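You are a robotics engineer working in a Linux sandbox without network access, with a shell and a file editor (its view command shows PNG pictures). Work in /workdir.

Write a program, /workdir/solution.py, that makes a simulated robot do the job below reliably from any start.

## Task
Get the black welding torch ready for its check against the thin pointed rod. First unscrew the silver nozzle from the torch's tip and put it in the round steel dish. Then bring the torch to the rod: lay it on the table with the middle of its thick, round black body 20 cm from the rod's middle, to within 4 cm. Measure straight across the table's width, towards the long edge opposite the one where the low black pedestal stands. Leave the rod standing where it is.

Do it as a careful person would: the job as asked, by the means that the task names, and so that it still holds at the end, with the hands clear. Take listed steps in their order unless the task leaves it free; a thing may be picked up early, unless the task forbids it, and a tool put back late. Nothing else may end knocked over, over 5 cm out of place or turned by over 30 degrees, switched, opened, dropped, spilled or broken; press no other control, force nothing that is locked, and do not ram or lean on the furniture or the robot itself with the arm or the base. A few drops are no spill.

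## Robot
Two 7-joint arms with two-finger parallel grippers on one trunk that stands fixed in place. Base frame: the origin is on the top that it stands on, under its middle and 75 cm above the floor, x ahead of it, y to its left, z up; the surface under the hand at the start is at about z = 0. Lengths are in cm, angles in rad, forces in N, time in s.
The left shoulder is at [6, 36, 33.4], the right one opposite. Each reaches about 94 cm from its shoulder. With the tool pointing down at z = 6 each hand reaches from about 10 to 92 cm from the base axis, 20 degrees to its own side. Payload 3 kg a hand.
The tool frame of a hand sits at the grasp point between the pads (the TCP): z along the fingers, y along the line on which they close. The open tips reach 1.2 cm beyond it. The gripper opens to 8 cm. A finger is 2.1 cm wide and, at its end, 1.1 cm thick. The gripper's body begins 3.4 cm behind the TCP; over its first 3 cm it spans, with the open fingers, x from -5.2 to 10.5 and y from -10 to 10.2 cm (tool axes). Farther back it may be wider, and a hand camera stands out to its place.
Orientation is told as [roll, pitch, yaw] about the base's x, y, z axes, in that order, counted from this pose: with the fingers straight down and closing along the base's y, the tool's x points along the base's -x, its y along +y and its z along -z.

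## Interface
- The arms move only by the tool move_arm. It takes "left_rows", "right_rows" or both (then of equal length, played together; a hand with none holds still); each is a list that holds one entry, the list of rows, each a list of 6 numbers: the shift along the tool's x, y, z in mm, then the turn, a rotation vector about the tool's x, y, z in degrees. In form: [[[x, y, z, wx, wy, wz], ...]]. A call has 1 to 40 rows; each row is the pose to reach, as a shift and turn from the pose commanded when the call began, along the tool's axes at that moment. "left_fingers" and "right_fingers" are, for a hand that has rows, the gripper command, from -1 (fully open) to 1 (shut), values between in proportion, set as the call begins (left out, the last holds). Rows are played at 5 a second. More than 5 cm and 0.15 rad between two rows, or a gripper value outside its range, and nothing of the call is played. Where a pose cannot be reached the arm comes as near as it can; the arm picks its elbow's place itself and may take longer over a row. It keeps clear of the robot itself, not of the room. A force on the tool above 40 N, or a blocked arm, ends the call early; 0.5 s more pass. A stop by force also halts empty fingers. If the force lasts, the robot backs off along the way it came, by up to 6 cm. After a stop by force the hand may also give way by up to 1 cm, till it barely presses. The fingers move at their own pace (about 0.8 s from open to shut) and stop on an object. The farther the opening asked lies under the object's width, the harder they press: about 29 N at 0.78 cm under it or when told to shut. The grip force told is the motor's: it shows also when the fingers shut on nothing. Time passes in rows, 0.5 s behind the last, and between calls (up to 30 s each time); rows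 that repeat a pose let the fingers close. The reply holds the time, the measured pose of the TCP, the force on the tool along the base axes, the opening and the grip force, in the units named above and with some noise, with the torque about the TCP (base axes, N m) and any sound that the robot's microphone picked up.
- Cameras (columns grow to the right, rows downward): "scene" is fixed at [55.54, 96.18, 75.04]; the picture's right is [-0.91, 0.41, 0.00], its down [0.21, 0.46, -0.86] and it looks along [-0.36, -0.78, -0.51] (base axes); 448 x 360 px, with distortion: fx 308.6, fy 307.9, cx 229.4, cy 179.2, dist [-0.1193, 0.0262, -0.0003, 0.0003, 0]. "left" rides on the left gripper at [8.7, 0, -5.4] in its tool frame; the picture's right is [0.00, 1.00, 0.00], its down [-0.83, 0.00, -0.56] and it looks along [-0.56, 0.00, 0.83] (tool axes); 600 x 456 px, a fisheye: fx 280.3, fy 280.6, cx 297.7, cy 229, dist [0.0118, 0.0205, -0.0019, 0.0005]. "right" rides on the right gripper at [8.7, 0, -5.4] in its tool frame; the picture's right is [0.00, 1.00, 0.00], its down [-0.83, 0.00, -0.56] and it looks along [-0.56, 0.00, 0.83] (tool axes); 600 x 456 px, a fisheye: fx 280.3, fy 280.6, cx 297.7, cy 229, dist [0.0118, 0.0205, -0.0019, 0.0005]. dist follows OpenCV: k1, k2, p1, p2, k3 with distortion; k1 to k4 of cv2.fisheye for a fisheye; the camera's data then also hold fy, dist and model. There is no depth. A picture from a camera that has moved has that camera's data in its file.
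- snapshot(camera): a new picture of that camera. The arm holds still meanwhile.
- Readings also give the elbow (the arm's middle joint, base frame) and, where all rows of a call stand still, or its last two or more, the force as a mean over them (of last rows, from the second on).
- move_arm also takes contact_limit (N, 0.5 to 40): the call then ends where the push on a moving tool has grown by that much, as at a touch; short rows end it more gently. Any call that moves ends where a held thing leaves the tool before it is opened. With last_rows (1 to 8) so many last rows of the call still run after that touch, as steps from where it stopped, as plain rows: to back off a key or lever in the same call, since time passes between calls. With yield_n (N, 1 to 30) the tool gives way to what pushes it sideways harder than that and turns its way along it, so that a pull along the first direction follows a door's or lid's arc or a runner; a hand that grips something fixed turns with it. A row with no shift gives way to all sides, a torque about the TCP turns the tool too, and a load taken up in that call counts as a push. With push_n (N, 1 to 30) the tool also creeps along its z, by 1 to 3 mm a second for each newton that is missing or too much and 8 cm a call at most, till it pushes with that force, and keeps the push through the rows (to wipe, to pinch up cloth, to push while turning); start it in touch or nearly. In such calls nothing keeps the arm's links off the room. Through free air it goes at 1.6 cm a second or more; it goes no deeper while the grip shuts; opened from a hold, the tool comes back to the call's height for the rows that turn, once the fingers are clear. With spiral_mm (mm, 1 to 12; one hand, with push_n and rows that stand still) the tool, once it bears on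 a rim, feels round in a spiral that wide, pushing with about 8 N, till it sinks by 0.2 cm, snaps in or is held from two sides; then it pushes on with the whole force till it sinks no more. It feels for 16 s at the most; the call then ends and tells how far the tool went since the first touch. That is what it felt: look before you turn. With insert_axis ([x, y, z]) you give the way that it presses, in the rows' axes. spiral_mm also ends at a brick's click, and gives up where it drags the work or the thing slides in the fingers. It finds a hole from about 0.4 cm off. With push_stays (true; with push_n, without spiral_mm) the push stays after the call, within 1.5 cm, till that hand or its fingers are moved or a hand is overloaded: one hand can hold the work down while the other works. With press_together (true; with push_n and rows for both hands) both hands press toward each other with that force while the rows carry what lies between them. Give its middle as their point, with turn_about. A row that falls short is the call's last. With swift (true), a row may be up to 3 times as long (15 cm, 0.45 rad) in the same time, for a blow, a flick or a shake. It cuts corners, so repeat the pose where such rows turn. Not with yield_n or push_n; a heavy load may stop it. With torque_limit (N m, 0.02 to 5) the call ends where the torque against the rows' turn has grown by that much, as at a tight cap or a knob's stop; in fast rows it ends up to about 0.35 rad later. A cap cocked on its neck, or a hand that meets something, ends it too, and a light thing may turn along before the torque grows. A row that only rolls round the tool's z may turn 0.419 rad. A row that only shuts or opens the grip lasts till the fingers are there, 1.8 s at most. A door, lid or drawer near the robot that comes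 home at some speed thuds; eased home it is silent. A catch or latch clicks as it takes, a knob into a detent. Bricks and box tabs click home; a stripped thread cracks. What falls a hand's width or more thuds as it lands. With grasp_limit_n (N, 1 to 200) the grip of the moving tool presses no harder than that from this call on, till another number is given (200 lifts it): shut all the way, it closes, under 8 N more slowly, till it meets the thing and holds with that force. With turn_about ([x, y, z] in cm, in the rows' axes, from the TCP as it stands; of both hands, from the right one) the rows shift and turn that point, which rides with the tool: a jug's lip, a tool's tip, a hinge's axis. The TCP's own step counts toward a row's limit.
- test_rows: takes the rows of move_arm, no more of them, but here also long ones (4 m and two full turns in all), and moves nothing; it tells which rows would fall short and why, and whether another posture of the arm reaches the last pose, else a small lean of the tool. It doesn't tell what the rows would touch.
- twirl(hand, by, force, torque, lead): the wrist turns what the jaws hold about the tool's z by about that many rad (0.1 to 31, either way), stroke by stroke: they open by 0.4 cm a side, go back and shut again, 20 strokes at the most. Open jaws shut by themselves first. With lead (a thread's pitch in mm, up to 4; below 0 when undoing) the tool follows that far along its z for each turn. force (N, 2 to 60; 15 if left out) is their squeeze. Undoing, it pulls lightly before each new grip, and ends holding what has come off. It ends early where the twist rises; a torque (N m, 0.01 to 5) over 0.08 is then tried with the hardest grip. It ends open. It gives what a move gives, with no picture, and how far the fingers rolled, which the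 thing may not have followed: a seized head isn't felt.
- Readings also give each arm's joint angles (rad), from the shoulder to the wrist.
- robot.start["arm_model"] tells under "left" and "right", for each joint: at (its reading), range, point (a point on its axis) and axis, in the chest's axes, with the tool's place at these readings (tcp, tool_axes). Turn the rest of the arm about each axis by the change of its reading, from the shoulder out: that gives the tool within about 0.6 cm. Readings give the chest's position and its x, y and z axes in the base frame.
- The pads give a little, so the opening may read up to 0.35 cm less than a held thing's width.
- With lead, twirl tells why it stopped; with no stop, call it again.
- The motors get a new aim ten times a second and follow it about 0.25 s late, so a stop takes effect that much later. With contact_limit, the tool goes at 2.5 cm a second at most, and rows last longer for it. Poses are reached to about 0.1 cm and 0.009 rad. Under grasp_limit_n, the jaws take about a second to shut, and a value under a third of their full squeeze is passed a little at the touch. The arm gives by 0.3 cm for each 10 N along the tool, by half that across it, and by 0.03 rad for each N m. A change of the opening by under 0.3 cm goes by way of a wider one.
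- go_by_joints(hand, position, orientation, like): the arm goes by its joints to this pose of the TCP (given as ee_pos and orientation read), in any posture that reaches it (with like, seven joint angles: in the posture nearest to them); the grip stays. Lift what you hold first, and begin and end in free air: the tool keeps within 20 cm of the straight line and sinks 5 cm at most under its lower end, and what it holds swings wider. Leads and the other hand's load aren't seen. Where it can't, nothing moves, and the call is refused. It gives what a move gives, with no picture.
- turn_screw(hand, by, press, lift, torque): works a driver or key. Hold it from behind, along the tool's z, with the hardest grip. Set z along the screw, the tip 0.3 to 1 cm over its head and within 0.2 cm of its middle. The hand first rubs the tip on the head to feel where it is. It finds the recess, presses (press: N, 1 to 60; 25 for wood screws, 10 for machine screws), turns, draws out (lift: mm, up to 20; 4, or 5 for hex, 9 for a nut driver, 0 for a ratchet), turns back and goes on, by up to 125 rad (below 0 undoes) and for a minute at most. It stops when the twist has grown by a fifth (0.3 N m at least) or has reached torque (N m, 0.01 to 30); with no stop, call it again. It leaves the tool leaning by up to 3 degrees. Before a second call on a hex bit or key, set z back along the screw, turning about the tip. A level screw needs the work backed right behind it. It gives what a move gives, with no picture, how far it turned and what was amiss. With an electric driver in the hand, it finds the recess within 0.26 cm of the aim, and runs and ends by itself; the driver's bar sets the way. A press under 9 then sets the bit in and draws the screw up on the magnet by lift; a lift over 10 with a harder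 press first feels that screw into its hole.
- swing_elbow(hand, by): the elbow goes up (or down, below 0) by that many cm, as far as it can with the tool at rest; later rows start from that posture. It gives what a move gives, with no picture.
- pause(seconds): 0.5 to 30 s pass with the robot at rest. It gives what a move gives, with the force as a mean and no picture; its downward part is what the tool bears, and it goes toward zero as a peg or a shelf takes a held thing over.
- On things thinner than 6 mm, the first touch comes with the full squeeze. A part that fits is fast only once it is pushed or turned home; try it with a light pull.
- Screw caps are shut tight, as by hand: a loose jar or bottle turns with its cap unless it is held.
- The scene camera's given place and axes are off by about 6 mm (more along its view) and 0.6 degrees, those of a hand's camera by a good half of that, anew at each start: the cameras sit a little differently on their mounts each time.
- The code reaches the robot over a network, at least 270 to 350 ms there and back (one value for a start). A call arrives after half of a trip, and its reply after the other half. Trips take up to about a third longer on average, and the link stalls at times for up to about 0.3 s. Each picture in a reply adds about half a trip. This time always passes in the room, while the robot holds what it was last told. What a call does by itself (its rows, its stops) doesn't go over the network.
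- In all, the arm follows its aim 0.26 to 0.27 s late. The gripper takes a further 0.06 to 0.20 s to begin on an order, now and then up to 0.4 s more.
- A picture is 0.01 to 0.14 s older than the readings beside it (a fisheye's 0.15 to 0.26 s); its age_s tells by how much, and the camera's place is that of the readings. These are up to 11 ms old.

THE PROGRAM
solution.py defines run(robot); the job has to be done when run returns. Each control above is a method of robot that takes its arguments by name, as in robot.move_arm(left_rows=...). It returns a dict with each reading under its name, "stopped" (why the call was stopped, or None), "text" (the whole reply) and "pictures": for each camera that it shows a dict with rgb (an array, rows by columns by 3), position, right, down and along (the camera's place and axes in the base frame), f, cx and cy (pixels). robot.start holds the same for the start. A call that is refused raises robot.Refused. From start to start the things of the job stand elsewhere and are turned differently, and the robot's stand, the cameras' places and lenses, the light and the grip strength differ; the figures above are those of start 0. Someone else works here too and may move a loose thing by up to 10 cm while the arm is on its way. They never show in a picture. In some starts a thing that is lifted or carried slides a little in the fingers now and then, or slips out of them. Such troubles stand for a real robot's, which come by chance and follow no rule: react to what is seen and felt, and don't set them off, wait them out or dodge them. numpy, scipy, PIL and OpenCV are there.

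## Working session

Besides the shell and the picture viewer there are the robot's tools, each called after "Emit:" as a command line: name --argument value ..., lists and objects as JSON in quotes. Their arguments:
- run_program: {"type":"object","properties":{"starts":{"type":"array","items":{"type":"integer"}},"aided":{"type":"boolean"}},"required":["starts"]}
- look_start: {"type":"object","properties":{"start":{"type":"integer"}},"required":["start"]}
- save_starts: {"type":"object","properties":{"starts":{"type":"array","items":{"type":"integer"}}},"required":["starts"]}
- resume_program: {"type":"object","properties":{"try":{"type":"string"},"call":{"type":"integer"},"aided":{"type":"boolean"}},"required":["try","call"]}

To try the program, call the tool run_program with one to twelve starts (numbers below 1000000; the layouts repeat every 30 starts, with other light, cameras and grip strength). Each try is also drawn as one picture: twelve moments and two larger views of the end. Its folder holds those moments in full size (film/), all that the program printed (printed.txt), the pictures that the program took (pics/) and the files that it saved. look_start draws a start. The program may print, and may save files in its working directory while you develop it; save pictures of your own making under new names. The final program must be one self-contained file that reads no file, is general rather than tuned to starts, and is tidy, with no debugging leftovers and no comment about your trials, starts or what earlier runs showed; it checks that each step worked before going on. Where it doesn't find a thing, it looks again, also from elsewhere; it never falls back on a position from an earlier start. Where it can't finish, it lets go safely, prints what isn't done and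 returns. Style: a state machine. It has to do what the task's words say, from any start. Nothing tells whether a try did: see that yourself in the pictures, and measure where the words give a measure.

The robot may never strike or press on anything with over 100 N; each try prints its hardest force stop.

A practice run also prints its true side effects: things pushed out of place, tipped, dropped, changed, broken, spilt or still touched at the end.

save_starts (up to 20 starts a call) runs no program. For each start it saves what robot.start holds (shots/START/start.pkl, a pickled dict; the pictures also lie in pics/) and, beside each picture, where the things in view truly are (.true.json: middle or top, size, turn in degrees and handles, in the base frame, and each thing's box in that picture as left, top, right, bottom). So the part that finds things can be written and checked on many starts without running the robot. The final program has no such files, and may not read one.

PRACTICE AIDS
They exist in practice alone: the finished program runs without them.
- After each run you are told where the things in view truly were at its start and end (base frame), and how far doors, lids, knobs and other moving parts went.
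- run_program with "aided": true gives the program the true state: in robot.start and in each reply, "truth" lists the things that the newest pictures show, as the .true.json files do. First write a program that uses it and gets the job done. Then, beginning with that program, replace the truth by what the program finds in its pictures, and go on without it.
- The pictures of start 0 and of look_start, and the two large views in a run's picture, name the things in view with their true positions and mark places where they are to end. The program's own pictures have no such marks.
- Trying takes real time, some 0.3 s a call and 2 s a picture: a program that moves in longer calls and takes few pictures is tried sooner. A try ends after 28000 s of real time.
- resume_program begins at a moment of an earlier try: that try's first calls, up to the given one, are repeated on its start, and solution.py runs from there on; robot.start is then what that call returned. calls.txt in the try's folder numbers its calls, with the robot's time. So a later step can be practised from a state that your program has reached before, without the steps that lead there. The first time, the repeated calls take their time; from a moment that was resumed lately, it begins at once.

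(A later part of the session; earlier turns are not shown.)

```bash
cd /workdir; ls; wc -l src/*.py solution.py; ls runs/098_start791 runs/098_start791/film runs/098_start791/pics | head -120; cat runs/098_start791/printed.txt
```

```text
build.py
dev
dump.py
log.txt
mont.py
pics
runs
shots
solution.py
src
start0
v
   146 src/a_base.py
    89 src/b_body.py
   354 src/c_see.py
   332 src/d_move.py
   462 src/e_job.py
  1357 solution.py
  2740 total
runs/098_start791:
calls.txt
film
film.png
pics
printed.txt
solution.py

runs/098_start791/film:
00_0s.png
01_38s.png
02_79s.png
03_128s.png
04_181s.png
05_227s.png
06_319s.png
07_381s.png
08_467s.png
09_550s.png
10_606s.png
11_681s.png

runs/098_start791/pics:
000_left.json
000_left.png
000_right.json
000_right.png
000_scene.json
000_scene.png
002_left.json
002_left.png
005_right.json
005_right.png
007_left.json
007_left.png
010_right.json
010_right.png
011_scene.json
011_scene.png
016_right.json
016_right.png
019_right.json
019_right.png
038_right.json
038_right.png
041_right.json
041_right.png
058_left.json
058_left.png
061_left.json
061_left.png
160_left.json
160_left.png
163_left.json
163_left.png
169_left.json
169_left.png
171_left.json
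171_left.png
173_left.json
173_left.png
175_left.json
175_left.png
176_scene.json
176_scene.png
185_left.json
185_left.png
188_right.json
188_right.png
190_left.json
190_left.png
192_right.json
192_right.png
193_scene.json
193_scene.png
198_left.json
198_left.png
201_right.json
201_right.png
203_left.json
203_left.png
205_right.json
205_right.png
206_scene.json
206_scene.png
211_left.json
211_left.png
213_right.json
213_right.png
216_left.json
216_left.png
218_right.json
218_right.png
219_scene.json
219_scene.png
224_left.json
224_left.png
226_right.json
226_right.png
229_left.json
229_left.png
231_right.json
231_right.png
232_scene.json
232_scene.png
237_left.json
237_left.png
239_right.json
239_right.png
241_left.json
241_left.png
244_right.json
244_right.png
245_scene.json
245_scene.png
250_left.json
250_left.png
252_right.json
252_right.png
254_left.json
Trouble: the right arm was stopped: stopped in row 40 (right hand): the held thing left the tool; the commanded pose is now the measured one
Trouble: the right arm finds no free way
Trouble: the right arm finds no free way
Trouble: the right arm finds no free way
Trouble: the right arm finds no free way
Trouble: the right arm finds no free way
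Trouble: the right arm finds no free way
Trouble: the right arm finds no free way
Trouble: the right arm finds no free way
Trouble: the right arm finds no free way
Trouble: the right arm finds no free way
Trouble: the right arm finds no free way
Not done: the torch does not lie at its place by the rod.
```

```bash
cd /workdir; cat src/e_job.py
```

```text
# ---------------------------------------------------------------- the job

WORK_SPOT, WORK_HEADING, HOLD_DOWN = np.array([48.0, -19.0, 0.0]), 1.5, 5.0
STROKE, STROKE_LEAD, MOST_STROKES = np.radians(60), 0.035, 18
# The heights by which the left hand comes down with or to the loose nozzle, and the tilts and headings it may have.
DESCENT, TILTS, COMPASS = (19, 12, 8, 4, 2, 0), (0, 0.3, 0.55), level(np.arange(8) * np.pi / 4)
# A torch that lies no farther than this from its goal is not laid again.
GOOD_ENOUGH = 3.3
MOST_STEPS, MOST_TROUBLES, MOST_LAYINGS = 120, 12, 4
# Where the left camera goes and looks for a survey; the right one mirrors it. One pair of lookouts for each try.
LOOKOUTS = [(((30, 20, 46), (48, 14, 0)), ((52, 26, 52), (54, 22, 0))),
            (((36, 16, 50), (16, 8, 0)), ((56, 24, 46), (38, 12, 0))),
            (((34, 34, 44), (40, 30, 0)), ((58, 18, 54), (44, 16, 0)))]
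PARKING = (40, 44, 48), (34, 14, 0)
# What is known of the nozzle: it is let go unseen, dropped unseen, or seen lying astray, before it is in the dish or lost.
ON_TORCH, IN_HAND, LET_GO, DROPPED, ASTRAY, IN_DISH, LOST = range(7)


class Job:
    """The job as a state machine: each state is a method that returns the next one, or raises Trouble."""

    def __init__(self, robot):
        self.arms, self.failures = Arms(robot), (Trouble, robot.Refused)
        self.table = self.rod = self.dish = self.torch = self.nozzle = self.stroke_start = None
        self.nozzle_is, self.guesses = ON_TORCH, iter([ON_TORCH])
        self.strokes, self.times_laid, self.blocked, self.failed_holds = 0, 0, [], []

    def run(self):
        state, troubles = self.survey, 0
        for _ in range(MOST_STEPS):
            try:
                state = state()
            except self.failures as trouble:
                print(f"Trouble: {trouble}")
                state, troubles = self.recover, troubles + 1
            if state is None or troubles == MOST_TROUBLES:
                break
        if state is not None:
            self.give_up()
        if self.nozzle_is != IN_DISH:
            print("Not done: the nozzle is not seen in the dish.")
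        if self.miss() > GOAL_TOLERANCE:
            print("Not done: the torch does not lie at its place by the rod.")

    # ------------------------------------------------------------ what is known

    def things(self):
        """Capsules round the rod and the dish, as far as they are known."""
        rod = [] if self.rod is None else [(self.rod, self.rod + Z * ROD_HEIGHT, 0.8)]
        rim = [] if self.dish is None else self.dish + COMPASS * (DISH_RADIUS - 3) + Z
        return rod + [(point, point, 4.0) for point in rim]

    def round_nozzle(self, radius):
        """A capsule round the nozzle, if it lies astray."""
        return [(self.nozzle[0], self.nozzle[0], radius)] if self.nozzle_is == ASTRAY else []

    def torch_shape(self):
        return [] if self.torch is None else as_capsules(put(torch_at(self.torch), TORCH_SHAPE))

    def goal(self):
        return self.rod + GOAL_DISTANCE * self.table.across

    def miss(self):
        """How far the middle of the torch's body lies from its goal; endless unless it lies free on the table."""
        if self.rod is None or self.torch is None or is_standing(self.torch) or self.arms.grips("right"):
            return np.inf
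        if gaps(put(torch_at(self.torch), TORCH_SHAPE), TRUNK).min() < -TOUCHING:
            return np.inf
        return np.linalg.norm(self.torch[:2] - self.goal()[:2])

    def free_spot(self, near, radius, capsules):
        """The place on the table, as near to the given one as can be, with this much room round it."""
        spots = clear_spots(self.table.points(1.0), radius, self.things() + TRUNK + capsules)
        spots = spots[self.table.inside(spots) > radius]
        return spots[np.linalg.norm(spots - near, axis=1).argmin()]

    # ------------------------------------------------------------ looking

    def face(self, hand, lookout):
        """Take the hand's camera to a lookout or above it, turned as the arm can best; with no way there it stays."""
        eye, target = np.multiply(lookout, [1, 1 if hand == "left" else -1, 1])
        choices = [(angle, rise) for angle in np.linspace(-2.4, 2.4, 7) for rise in (0, 8)]
        paths = [[self.arms.aim(hand, eye + Z * rise, target, level(angle))] for angle, rise in choices]
        if min(np.linalg.norm(pose[0] - self.arms.pose(hand)[0]) for pose, in paths) > 1:
            with suppress(NoWay):
                self.arms.reach(hand, paths, self.things() + self.torch_shape(),
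                                costs=[0.2 * abs(angle) + rise / 20 for angle, rise in choices])

    def overview(self, hands, lookouts):
        views = []
        for lookout in lookouts:
            for hand in hands:
                self.face(hand, lookout)
                views.append(self.arms.look(hand))
        return views + [self.arms.look("scene")]

    def seek_nozzle(self, views):
        """Look for the loose nozzle in the dish and on the table; tells whether it is seen."""
        taken = TRUNK + self.torch_shape() + [(self.dish, self.dish, DISH_RADIUS - 1)]
        spots = clear_spots(self.table.points(0.7) + Z, 1, taken)
        on_table = find_nozzle(views, spots[self.table.inside(spots) > 0.5])
        in_dish = find_nozzle_in_dish(views, self.dish)
        if in_dish and self.nozzle_is == LET_GO:
            self.nozzle_is = IN_DISH
        elif on_table or in_dish:
            self.nozzle, self.nozzle_is = on_table or in_dish, ASTRAY
        return bool(on_table or in_dish)

    def sight_torch(self, expected):
        """Look at the torch with the right camera, and take the best fit round the expected stance."""
        views, shifts = [self.arms.look("right", masked=["right"])], [0] if is_standing(expected) else [-2.4, 0, 2.4]
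        stance, score = max((fit_torch(views, expected + stance_of(*level(expected[3]) * shift), (0.6, 0.3, 0.15))
                             for shift in shifts), key=lambda fit: fit[1])
        DBG('sight', stance, score, 'moved', stance[:4] - expected[:4])
        if score < 0.37:
            raise Trouble("the torch is not where it should be")
        if is_standing(stance):
            stance[3] = expected[3]  # its bend is out of this camera's sight
        self.torch = stance
        return views

    def sight_dish(self, view, reach):
        """The dish's middle, so near to where it was seen."""
        dish = find_dish([view], grid(self.dish, reach, 0.3), 0.3)
        DBG('dish', dish, self.dish)
        if dish is None:
            raise Trouble("the dish is not where it was seen")
        return dish

    # ------------------------------------------------------------ handling

    def carry(self, goal, cost):
        """Carry the torch to a stance near the goal, and lower it until the table bears it; cost rates offsets."""
        arms, things = self.arms, self.things() + self.round_nozzle(3)
        way = CarryPlanner(arms, self.table, things, self.torch, lambda ends: cost(ends - goal), self.blocked).plan(goal)
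        arms.move("right", hand_path(way[:2]), length=0.6)
        DBG('lifted', arms.read("right", "force"), arms.read("right", "moment") @ arms.pose("right")[1], arms.read("right", "gripper_width"))
        try:
            arms.move("right", hand_path(way[1:5]))
            DBG('carried', arms.read("right", "force"), arms.read("right", "moment") @ arms.pose("right")[1], arms.read("right", "gripper_width"))
            if not arms.probe("right", [holding(way[-2])], length=0.4, contact_limit=7):
                arms.probe("right", [shifted(holding(way[-1]), Z * -2.5)], length=0.15, contact_limit=7)
            DBG('touched', arms.pose("right")[0] - holding(way[-1])[0], arms.read("right", "force"), arms.read("right", "gripper_width"))
            arms.bear_down("right", -1)
            if not arms.grips("right"):
                raise Trouble("the torch has slipped out of the hand")
        except Trouble:
            self.turn_back(way)
            raise
        self.torch = way[-1]

    def turn_back(self, way):
        """After a broken-off carry, take the torch back over its start, or note where it fell."""
        stances = sample(way[1:], int(leg_lengths(way).sum() / 1.8), 1)
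        misses = np.array(self.arms.rows("right", [holding(stance) for stance in stances]))
        reached = np.linalg.norm(misses * np.repeat([1, 18], 3), axis=1).argmin()
        if self.arms.grips("right"):
            self.blocked.append(stances[reached])
            self.arms.move("right", [holding(stance) for stance in (*stances[:reached][::-1], way[1])], contact_limit=15)
        else:
            self.torch = at_rest(stances[reached])

    def feel_nozzle(self, angle, cocking=0.0):
        """Shut the left hand on the nozzle at this angle about it; pads that are cocked stay a little farther apart."""
        arms = self.arms
        middle, rotation = crosswise(self.nozzle, angle)
        arms.grip("left", 4.2)
        arms.bear_down("right", HOLD_DOWN)
        arms.move("left", [(middle, rotation @ turn(Z * cocking))], angle=0.14)
        arms.grip("left", 0)
        if not arms.holds("left", NOZZLE_WIDTH + abs(cocking)):
            if self.strokes and arms.read("left", "gripper_width") < NOZZLE_WIDTH:
                self.nozzle_is = DROPPED
            raise Trouble("the left hand does not feel the nozzle")
        if not cocking:
            self.centre_on_nozzle()

    def centre_on_nozzle(self):
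        """The nozzle lies to the side to which it pulls the shut hand."""
        sideways = self.arms.pose("left")[1][:, 1]
        pull = self.arms.read("left", "force") @ sideways
        DBG('  pull %.1f' % pull, self.arms.read("left", "moment") @ self.arms.pose("left")[1], self.arms.read("left", "gripper_width"))
        self.nozzle = self.nozzle[0] + sideways * np.clip(pull / 30, -0.4, 0.4), self.nozzle[1]

    def stroke(self, parts, rows, cocking=0.0):
        """Take the nozzle and turn it open by one stroke, in parts of so many rows; tells the greatest torque felt."""
        arms, torques = self.arms, []
        self.feel_nozzle(self.stroke_start, cocking)
        step = self.nozzle[1] @ arms.pose("left")[1] * STROKE / parts / rows
        for _ in range(parts):
            stopped = arms.play("left", [[0, 0, 0, *step * (k + 1)] for k in range(rows)], swift=bool(cocking))
            torques.append(-arms.read("left", "moment") @ self.nozzle[1])
            if stopped:
                break
        DBG('  stroke', self.strokes, cocking, np.array(torques), arms.read("right", "force")[2], arms.read("left", "grip_force"))
        self.strokes += 1
        if not cocking:
            self.centre_on_nozzle()
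            if self.strokes > 7 and self.follows_pull():
                self.nozzle_is = IN_HAND
        return max(torques)

    def follows_pull(self):
        """Whether the nozzle in the left hand follows a pull along its axis with next to no force."""
        for _ in range(5):
            self.arms.play("left", [[0.3, 0, 0, 0, 0, 0]] * 3)
            DBG('  drawn', self.arms.read("left", "force") @ self.nozzle[1])
            if self.arms.read("left", "force") @ self.nozzle[1] < -2.5:
                return False
        return self.arms.holds("left", NOZZLE_WIDTH)

    def mind_nozzle(self):
        if not self.arms.holds("left", NOZZLE_WIDTH):
            raise Trouble("the nozzle is not in the hand")

    def let_go(self, hand):
        """Lower a load that hangs in the hand onto the table, open the hand and draw it away."""
        arms = self.arms
        if arms.grips(hand) and hand == "right" and arms.read(hand, "force")[2] < -6:
            position, rotation = arms.pose(hand)
            arms.probe(hand, [(position * FLAT + 2 * Z, rotation)], length=0.4, contact_limit=7)
            arms.bear_down(hand, -1)
        if arms.read(hand, "grip_force") > 5:
            arms.grip(hand, min(8, arms.read(hand, "gripper_width") + 2.4))
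        arms.back_off(hand, self.things() + self.torch_shape())

    # ------------------------------------------------------------ states

    def survey(self):
        """Find the table and the things of the job, from one pair of lookouts after the other."""
        held, astray = self.arms.grips("right"), self.nozzle_is in (LET_GO, DROPPED, ASTRAY)
        rod, dish, torch = None, None, self.torch if held else None
        for lookouts in LOOKOUTS:
            views = self.overview(["left"] if held else HANDS, lookouts)
            self.table = self.table or find_table(views)
            if self.table is None:
                continue
            rod = find_rod(views, self.table.points(0.4)) if rod is None else rod
            dish = find_dish(views, self.table.points(0.7), 0.7) if dish is None else dish
            torch = find_torch(views, self.table.points(0.7)) if torch is None else torch
            found, known = (rod, dish, torch), (self.rod, self.dish, self.torch)
            self.rod, self.dish, self.torch = (old if new is None else new for new, old in zip(found, known))
            if all(thing is not None for thing in found) and (not astray or self.seek_nozzle(views)):
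                return self.go_on
        if self.rod is None or self.dish is None or torch is None:
            raise Trouble("the things of the job are not all to be seen")
        if astray and not self.seek_nozzle(views):
            self.nozzle_is = next(self.guesses, LOST) if self.nozzle_is == DROPPED else LOST
        return self.go_on

    def go_on(self):
        """Choose the step that is due."""
        held = self.arms.grips("right")
        if self.nozzle_is == IN_HAND:
            return self.place_nozzle
        torch_is_clear = gaps(put(torch_at(self.torch), TORCH_SHAPE), self.round_nozzle(11)).min() > 0
        if self.nozzle_is == ASTRAY and (held or torch_is_clear):
            return self.fetch_nozzle
        if self.nozzle_is in (ON_TORCH, ASTRAY):
            return self.stand_torch if held else self.take_torch
        if self.miss() < (GOAL_TOLERANCE if self.times_laid > 1 else GOOD_ENOUGH) or self.times_laid == MOST_LAYINGS:
            return None
        return self.lay_torch if held else self.take_torch

    def take_torch(self):
        """Take the torch by its nut with the right hand: from above if it lies, from either side if it stands."""
        arms = self.arms
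        x, y, _, heading, _, roll, _ = at_rest(self.torch)
        if is_standing(self.torch):
            holds = [standing(x, y, heading, roll), standing(x, y, heading + 2 * roll, -roll)]
        else:
            holds = [leaned(lying(x, y, heading, roll), lean) for lean in (0, -MOST_LEAN, MOST_LEAN)]
        choices = [(hold, away) for hold in holds for away in ((20, 7), (14, 2))]
        paths = [[holding(hold, *away), holding(hold, 9), holding(hold)] for hold, away in choices]
        costs = [abs(hold[6]) - 0.2 * np.cos(hold[3] - WORK_HEADING) - away[0] / 20
                 + 0.4 * self.failed_holds.count(k // 2) for k, (hold, away) in enumerate(choices)]
        self.face("left", PARKING)
        arms.grip("right", 8)
        chosen = arms.reach("right", paths, self.things(), self.torch_shape(), costs) // 2
        self.failed_holds.append(chosen)
        self.sight_torch(holds[chosen])
        arms.move("right", [holding(self.torch, 9)])
        self.sight_torch(self.torch)
        arms.probe("right", [holding(self.torch, 6), holding(self.torch)], length=0.5, opening=6.5, contact_limit=8)
        DBG('at nut', arms.pose("right")[0] - holding(self.torch)[0], arms.read("right", "force"))
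        if np.linalg.norm(arms.pose("right")[0] - holding(self.torch)[0]) > 1:
            raise Trouble("the right hand does not get round the torch's nut")
        arms.grip("right", 0)
        DBG('shut', arms.read("right", "force") @ arms.pose("right")[1], arms.read("right", "gripper_width"), arms.read("right", "grip_force"))
        if not arms.holds("right", NUT_WIDTH):
            raise Trouble("the right hand missed the torch's nut")
        self.failed_holds.clear()
        return self.go_on

    def stand_torch(self):
        """Stand the torch on its flange between the arms, and hold it down; if it has shifted in the hand, take it anew."""
        arms, leeway = self.arms, 1.0 if is_standing(self.torch) else 0.45
        goal = standing(*self.free_spot(WORK_SPOT, 9, self.round_nozzle(13))[:2], WORK_HEADING, self.torch[5])
        self.carry(goal, lambda off: 0.3 * np.linalg.norm(off[:, :2], axis=1) + 20 * (1 - np.cos(off[:, 3])))
        if abs((arms.pose("right")[0] - holding(self.torch)[0])[2]) > leeway or not arms.holds("right", NUT_WIDTH, 0.15):
            self.let_go("right")
            return self.take_torch
        arms.bear_down("right", HOLD_DOWN)
        return self.meet_nozzle if self.nozzle_is == ON_TORCH else self.survey

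    def meet_nozzle(self):
        """Look at the nozzle from two sides with the left camera, and bring the left hand round it."""
        arms, torch = self.arms, torch_at(self.torch)
        nozzle = torch[0] + torch[1] @ NOZZLE_MIDDLE, torch[1] @ NOZZLE_AXIS
        starts = np.radians([-105, 45, -90, 30, -120, 60, -75, 15])
        stations = (0, 20, 0), (0, 10, 0), (1, 10, 0), (1, 0, 0), (0, 0, 0), (0.5, 0, 8), (0.2, 12, 6)
        paths = [[crosswise(nozzle, start + STROKE * turned, back, out) for turned, back, out in stations]
                 for start in starts]
        arms.grip("left", 8)
        index = arms.reach("left", paths, self.things(), self.torch_shape())
        self.stroke_start, views = starts[index], []
        for pose in paths[index][1:3]:
            arms.move("left", [pose])
            views.append(arms.look("left", masked=["left"]))
        torch, score = fit_nozzle(views, torch)
        self.nozzle = torch[0] + torch[1] @ (NOZZLE_MIDDLE + 0.2 * NOZZLE_AXIS), torch[1] @ NOZZLE_AXIS
        DBG('nozzle', self.nozzle[0], self.nozzle[1], 'prior', nozzle[0], nozzle[1], score)
        if score < 0.4:
            raise Trouble("the torch's tip is not seen where it should be")
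        arms.move("left", [crosswise(self.nozzle, self.stroke_start + STROKE, 4)])
        arms.move("left", [crosswise(self.nozzle, self.stroke_start + STROKE)], length=0.5, contact_limit=6)
        self.feel_nozzle(self.stroke_start + STROKE)
        return self.loosen

    def loosen(self):
        """Crack the nozzle's thread by slow strokes and by quick ones with the pads set askew, until it turns lightly."""
        for cocking in (-0.15, 0.15, -0.2, -0.1, 0.2, -0.15):
            if self.stroke(5, 3) < 0.09 or self.nozzle_is == IN_HAND:
                return self.unscrew
            self.stroke(1, 3, cocking)
        raise Trouble("the nozzle does not come loose")

    def unscrew(self):
        """Turn the nozzle stroke by stroke until it follows a light pull, and draw it off."""
        for _ in range(MOST_STROKES):
            if self.nozzle_is == IN_HAND:
                off = crosswise(self.nozzle, self.stroke_start + STROKE / 2, out=8)
                away = crosswise(self.nozzle, self.stroke_start + STROKE / 5, back=12, out=6)
                self.arms.move("left", [off], length=0.5, contact_limit=8)
                self.arms.move("left", [away])
                return self.place_nozzle
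            self.stroke(1, 8)
            self.nozzle = self.nozzle[0] + STROKE_LEAD * self.nozzle[1], self.nozzle[1]
        raise Trouble("the nozzle does not come off")

    def place_nozzle(self):
        """Lay the nozzle on the free part of the dish's floor."""
        arms = self.arms
        self.mind_nozzle()
        arms.reach("left", [[from_above(self.dish, axis, 24)] for axis in COMPASS], self.things() + self.torch_shape())
        self.mind_nozzle()
        view = arms.look("left")
        self.dish = self.sight_dish(view, 14)
        choices = [(middle + Z * (3.5 + 0.9 * tilt), axis * side, tilt, copper)
                   for middle, axis, copper in free_places(view, self.dish) for side in (1, -1) for tilt in TILTS]
        paths = [[from_above(point, axis, height, tilt) for height in DESCENT] for point, axis, tilt, _ in choices]
        path = paths[arms.reach("left", paths, self.things()[:1] + self.torch_shape(),
                                costs=[0.3 * tilt + 5 * copper for _, _, tilt, copper in choices])]
        arms.move("left", path[1:3])
        if np.linalg.norm(self.sight_dish(arms.look("left"), 10) - self.dish) > 1.2:
            raise Trouble("the dish has been moved")
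        arms.probe("left", path[3:], length=0.4, contact_limit=4)
        DBG('in dish', arms.pose("left")[0] - path[-1][0], arms.read("left", "force"))
        self.mind_nozzle()
        if np.linalg.norm(arms.pose("left")[0] - path[-1][0]) > 1.5:
            raise Trouble("the nozzle does not get down into the dish")
        arms.grip("left", NOZZLE_WIDTH + 0.7)
        self.nozzle_is = LET_GO
        arms.move("left", path[4:2:-1], length=1)
        views = []
        for part in (path[2:0:-1], path[:1]):
            arms.move("left", part, opening=8)
            views.append(arms.look("left", masked=["left"]))
        if find_nozzle_in_dish(views, self.dish):
            self.nozzle_is = IN_DISH
        return self.survey

    def fetch_nozzle(self):
        """Pick up the stray nozzle from above with the left hand."""
        arms, (middle, axis) = self.arms, self.nozzle
        self.nozzle_is, in_dish = LET_GO, middle[2] > DISH_FLOOR
        obstacles = self.things()[:1 if in_dish else None] + self.torch_shape()
        choices = [(side, tilt) for side in (1, -1) for tilt in TILTS]

        def path(side, tilt):
            return [from_above(middle + Z * (0.5 + 0.6 * tilt), axis * side, height, tilt) for height in DESCENT]

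        if not arms.grips("right"):
            self.face("right", PARKING)
        arms.grip("left", 8)
        side, tilt = choices[arms.reach("left", [path(*choice) for choice in choices], obstacles,
                                        costs=[0.6 * tilt for _, tilt in choices])]
        views = [arms.look("left", masked=["left"])]
        arms.move("left", path(side, tilt)[1:3])
        views.append(arms.look("left", masked=["left"]))
        nearby = grid(middle, 3, 0.4).reshape(-1, 3) + Z
        found = find_nozzle_in_dish(views, self.dish) if in_dish else find_nozzle(views, nearby)
        if found is None:
            raise Trouble("the nozzle is not where it was seen")
        middle, axis = found[0], found[1] * np.sign(found[1] @ axis)
        arms.move("left", path(side, tilt)[2:4], opening=NOZZLE_WIDTH + (1.2 if in_dish else 2.2))
        arms.probe("left", path(side, tilt)[4:], length=0.4, contact_limit=4)
        DBG('at nozzle', arms.pose("left")[0] - path(side, tilt)[-1][0], arms.read("left", "force"))
        arms.grip("left", 0)
        self.mind_nozzle()
        self.nozzle_is = IN_HAND
        arms.move("left", path(side, tilt)[4::-1], length=1.5)
        return self.place_nozzle

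    def lay_torch(self):
        """Lay the torch down at its distance from the rod."""
        arms, goal = self.arms, lying(*self.goal()[:2], 0, self.torch[5])
        self.face("left", PARKING)
        self.carry(goal, lambda off: np.polyval([0.03, 0.3, 0], (off[:, :2] ** 2).sum(1)))
        arms.grip("right", 7)
        self.torch, self.times_laid = at_rest(self.torch), self.times_laid + 1
        arms.move("right", [shifted(arms.pose("right"), Z * 6)], length=1, contact_limit=8)
        arms.back_off("right", self.things() + self.torch_shape())
        return self.check

    def check(self):
        """Measure where the torch lies and where the rod stands now."""
        views = self.sight_torch(self.torch)
        rod = find_rod(views + [self.arms.look("left"), self.arms.look("scene")], self.table.points(0.4))
        DBG('check', self.torch, rod, self.miss())
        return self.go_on if rod is not None and np.linalg.norm(rod - self.rod) < 1 else self.survey

    def recover(self):
        """Free both hands, keeping only the loose nozzle, to look at everything anew."""
        self.arms.wait(1.5)
        if self.nozzle_is == IN_HAND and self.arms.grips("left"):
            self.arms.back_off("left", self.things() + self.torch_shape())
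        else:
            self.nozzle_is = DROPPED if self.nozzle_is == IN_HAND else self.nozzle_is
            self.let_go("left")
        self.face("left", PARKING)
        self.let_go("right")
        return self.survey

    def give_up(self):
        """Set down what the hands hold, and draw them away."""
        arms = self.arms
        with suppress(*self.failures):
            if self.nozzle_is == IN_HAND and arms.grips("left"):
                spot = self.free_spot(arms.pose("left")[0], 11, self.torch_shape()) + Z * 1.5
                paths = [[from_above(spot, axis, height) for height in (16, 8, 0)] for axis in COMPASS]
                path = paths[arms.reach("left", paths, self.things() + self.torch_shape())]
                arms.probe("left", path, length=0.5, contact_limit=4)
        for hand in HANDS:
            with suppress(*self.failures):
                self.let_go(hand)


def run(robot):
    Job(robot).run()
```

```bash
cd /workdir; cat src/a_base.py src/b_body.py
```

```text
"""Unscrew the welding torch's nozzle, put it in the dish and lay the torch down by the rod.

The right hand takes the torch by the nut at the root of its neck and stands it on its flange. The left hand
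unscrews the nozzle and lays it in the dish. The right hand then lays the torch down at its distance from the rod.
After any trouble both hands are freed, everything is looked at anew, and the job goes on from what is seen.

Lengths are in cm, angles in rad, forces in N, all in the base frame unless said otherwise.
A pose is a pair (position, rotation matrix).
"""
import re
from contextlib import suppress

import cv2
import numpy as np
from scipy.spatial.transform import Rotation

X, Y, Z = np.eye(3)
FLAT = np.array([1.0, 1.0, 0.0])
HANDS = ("left", "right")
OTHER = {"left": "right", "right": "left"}
TOOL_DOWN = np.diag([-1.0, 1.0, -1.0])

# The things of the job. The torch's frame sits in the nut at the root of its neck,
# with z along the neck (away from the body) and x towards the side that the neck bends to.
TABLE_HALF_WIDTH, TABLE_HALF_LENGTH = 38.0, 58.0
ROD_HEIGHT, GOAL_DISTANCE, GOAL_TOLERANCE = 13.7, 20.0, 4.0
DISH_RADIUS, DISH_RIM, DISH_FLOOR_RADIUS, DISH_FLOOR = 7.4, 4.2, 6.3, 1.4
NUT_WIDTH, NOZZLE_WIDTH, NOZZLE_LENGTH = 3.63, 1.9, 5.2
BODY_MIDDLE, BODY_RADIUS = np.array([0.0, 0.0, -6.4]), 4.9
FLANGE_DEPTH = 13.05
BEND = np.array([0.0, 0.0, 12.5])
NOZZLE_AXIS = np.array([np.sin(0.71), 0.0, np.cos(0.71)])
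NOZZLE_MIDDLE = BEND + 7.6 * NOZZLE_AXIS
LYING_TILT, LYING_ROLL, ROLLED_OVER = 1.76, 1.42, (1.95, 2.5)


class Trouble(Exception):
    """A step did not work."""


class NoWay(Trouble):
    """No free way was found, and nothing has moved."""


# ---------------------------------------------------------------- geometry

def unit(v):
    v = np.asarray(v, float)
    return v / np.linalg.norm(v, axis=-1, keepdims=True)


def turn(vector):
    return Rotation.from_rotvec(vector).as_matrix()


def turn_between(a, b):
    """The rotation vector, in a's axes, that takes the axes a to the axes b."""
    return Rotation.from_matrix(a.T @ b).as_rotvec()


def axes(z, x):
    """The axes with this z, and x as near to the given one as can be."""
    z = unit(z)
    x = unit(x - z * np.dot(x, z))
    return np.column_stack([x, np.cross(z, x), z])


def level(angle):
    return np.stack([np.cos(angle), np.sin(angle), np.zeros_like(angle)], -1)


def compose(a, b):
    return a[0] + a[1] @ b[0], a[1] @ b[1]


def inverse(pose):
    return -pose[1].T @ pose[0], pose[1].T


def shifted(pose, shift):
    return pose[0] + shift, pose[1]


def steps(poses, length, angle):
    """The poses along a path, after its first, no farther apart than length and angle."""
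    out = []
    for (p, a), (q, b) in zip(poses, poses[1:]):
        w = turn_between(a, b)
        n = max(1, int(np.ceil(max(np.linalg.norm(q - p) / length, np.linalg.norm(w) / angle))))
        out += [(p + (q - p) * k / n, a @ turn(w * k / n)) for k in range(1, n + 1)]
    return out


def torch_at(stance):
    """The torch's pose from a stance.

    A stance holds the body's x, y and z, the neck's heading and its tilt from upright, the roll of the bend
    as the torch is taken up, and the lean by which hand and torch are then rolled on together.
    """
    angles = np.stack([stance[..., 3], stance[..., 4], stance[..., 5] + stance[..., 6] + np.pi], -1)
    rotation = Rotation.from_euler("ZYZ", angles.reshape(-1, 3)).as_matrix().reshape(*stance.shape[:-1], 3, 3)
    return stance[..., :3] - rotation @ BODY_MIDDLE, rotation


def stance_of(x=0.0, y=0.0, z=0.0, heading=0.0, tilt=0.0, roll=0.0, lean=0.0):
    return np.stack(np.broadcast_arrays(x, y, z, heading, tilt, roll, lean), -1).astype(float)


def resting_tilt(roll):
    """The neck's tilt when the torch lies on its body and on its bend or, rolled over farther, on its tip."""
    return LYING_TILT + 0.23 * np.minimum(np.cos(roll) - np.cos(LYING_ROLL), 0.08)


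def lying(x, y, heading, roll):
    """The stance of the torch as it lies on the table."""
    return stance_of(x, y, BODY_RADIUS, heading, resting_tilt(roll), roll)


def standing(x, y, heading, roll):
    """The stance of the torch as it stands on its flange."""
    return stance_of(x, y, FLANGE_DEPTH + BODY_MIDDLE[2], heading, 0.0, roll)


def leaned(stance, lean):
    """The same pose of the torch, for a hand that takes it rolled by lean about its neck."""
    return stance + stance_of(roll=-lean, lean=lean)


def is_standing(stance):
    return stance[4] < LYING_TILT / 2


def at_rest(stance):
    """The stance in which the torch comes to rest from this one."""
    x, y, _, heading, _, roll, lean = stance
    return (standing if is_standing(stance) else lying)(x, y, heading, roll + lean)


def climb(score, start, step):
    """The parameters near start with the best score; score rates a whole array of parameter rows."""
    best, rng = np.array(start, float), np.random.default_rng(0)
    for scale in (1, 1, 0.6, 0.4, 0.25, 0.15):
        trials = best + np.vstack([np.zeros(len(best)), rng.normal(size=(250, len(best)))]) * np.multiply(step, scale)
        scores = score(trials)
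        best = trials[np.argsort(scores)[-4:]].mean(0)
    return best, scores.max()


# ---------------------------------------------------------------- the robot's shape

# Spheres (x, y, z, radius) round the hand with its camera and wrist, in the tool frame, and round the torch.
HAND_SHAPE = np.array([[-0.6, y, -7.8, 4.8] for y in (-5.8, -2.9, 0, 2.9, 5.8)] + [
    [8, 0, -6, 3.2], [0, 3.2, -1.3, 2.5], [0, -3.2, -1.3, 2.5], [0, 0, -13, 5.5], [0, 0, -21, 6], [0, 0, -28, 6]])
TORCH_SHAPE = np.array([[0, 0, -10.6, 5.2], [*BODY_MIDDLE, BODY_RADIUS]] + [[0, 0, z, 1.2] for z in (3, 5.4, 7.8, 10.2)]
                       + [[*(BEND + d * NOZZLE_AXIS), 1.2] for d in (0, 2.4, 4.8, 7.2, 9.4)])
# Capsules (end, end, radius) round the trunk: the leaning mast with its foot and plate, and the arms' columns and feet.
# They leave a little room, so a thing touches the trunk only if it reaches this deep into them.
TOUCHING = 0.4
LEFT_FOOT = np.array([6.0, 36.0, 0.0])
TRUNK = [((0, 0, 0), (0, 0, 3.5), 5.8), ((-1, 0, 10), (-25, 0, 120), 1.8), ((-9.5, 0, 10), (-9.5, 0, 11), 2.9)] + [
    part for side in (1, -1) for part in (((6, 1.5 * side, 9.3), (-9, 1.5 * side, 9.3), 1.8),
                                          ((6, 36 * side, 0), (6, 36 * side, 33), 7.2),
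                                          ((3, 36 * side, 2), (-3, 36 * side, 2), 7.5),
                                          ((6.5, 28.3 * side, 0), (-6, 31 * side, 0), 2.7),
                                          ((6, 36 * side, 0), (6, 36 * side, 12), 10.3))]
# The robot keeps its hand and wrist about this far from the axes of the other arm.
SHY_SHAPE = np.array([[0, -6.8, -6.8, 15], [0, 6.8, -6.8, 15], [0, 0, -21, 23]])
TIGHTEST_ELBOW = 2.88


def put(pose, shape):
    """A shape's spheres at one pose or at many."""
    centres = pose[0][..., None, :] + shape[:, :3] @ np.swapaxes(pose[1], -1, -2)
    return np.concatenate([centres, np.broadcast_to(shape[:, 3:], centres[..., :1].shape)], -1)


def gaps(spheres, capsules):
    """For each sphere, the room between it and the nearest capsule."""
    room = np.full(spheres.shape[:-1], np.inf)
    for a, b, radius in capsules:
        offset, along = spheres[..., :3] - a, np.subtract(b, a)
        offset -= np.clip(offset @ along / (along @ along + 1e-9), 0, 1)[..., None] * along
        room = np.minimum(room, np.sqrt(np.einsum("...i,...i", offset, offset)) - radius)
    return room - spheres[..., 3]


def as_capsules(spheres):
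    return [(s[:3], s[:3], s[3]) for s in spheres]


class Chain:
    """An arm's kinematics, for many postures at once."""

    def __init__(self, model, chest):
        self.home, self.limits = np.array(model["at"]), np.array(model["range"])
        self.limits[3, 1] = min(self.limits[3, 1], TIGHTEST_ELBOW)
        self.points, self.hinges = np.array(model["point"]) + chest, unit(model["axis"])
        self.tool = np.array(model["tcp"]) + chest, Rotation.from_matrix(np.array(model["tool_axes"]).T).as_matrix()

    def forward(self, q):
        rotation, shift, points, hinges = np.tile(np.eye(3), (len(q), 1, 1)), np.zeros((len(q), 3)), [], []
        for j, (point, hinge) in enumerate(zip(self.points, self.hinges)):
            points.append(rotation @ point + shift)
            hinges.append(rotation @ hinge)
            joint = turn(np.outer(q[:, j] - self.home[j], hinge))
            shift = shift + np.einsum("nij,nj->ni", rotation, point - joint @ point)
            rotation = rotation @ joint
        return rotation @ self.tool[0] + shift, rotation @ self.tool[1], np.stack(points, 1), np.stack(hinges, 1)

    def solve(self, pose, q, rounds=30):
        """Postures near q that reach the pose, and how far each is from a joint's limit (below 0: it falls short)."""
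        low, high = self.limits.T
        for k in range(rounds):
            position, rotation, points, hinges = self.forward(q)
            error = np.hstack([(pose[0] - position) / 30,
                               Rotation.from_matrix(pose[1] @ rotation.transpose(0, 2, 1)).as_rotvec()])
            jacobian_t = np.concatenate([np.cross(hinges, (position[:, None] - points) / 30), hinges], 2)
            jacobian = jacobian_t.transpose(0, 2, 1)
            relief = -0.3 * ((2 * q - low - high) / (high - low)) ** 5 * (k < rounds - 2)
            wanted = error[..., None] - jacobian @ relief[..., None]
            move = (jacobian_t @ np.linalg.solve(jacobian @ jacobian_t + 0.002 * np.eye(6), wanted))[..., 0] + relief
            q = np.clip(q + move * np.minimum(1, 0.4 / (abs(move).max(1, keepdims=True) + 1e-9)), low, high)
        miss = np.linalg.norm(error, axis=1)
        return q, np.where(miss < 0.01, np.minimum(q - low, high - q).min(1), -miss)

    def shape(self, q):
        """Spheres round the arm and its hand, for each posture."""
        position, rotation, points, _ = self.forward(q)
        links = [points[:, a] + (points[:, a + 1] - points[:, a]) * t for a in (1, 3) for t in np.linspace(0, 1, 6)]
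        links = np.dstack([np.stack(links, 1), np.full((len(q), len(links)), 6.8)])
        return np.hstack([links, put((position, rotation), HAND_SHAPE)])

    def room(self, q, capsules):
        """The room between the capsules and the forearm with its hand, for each posture."""
        return gaps(self.shape(q)[:, 6:], capsules).min(1)
```

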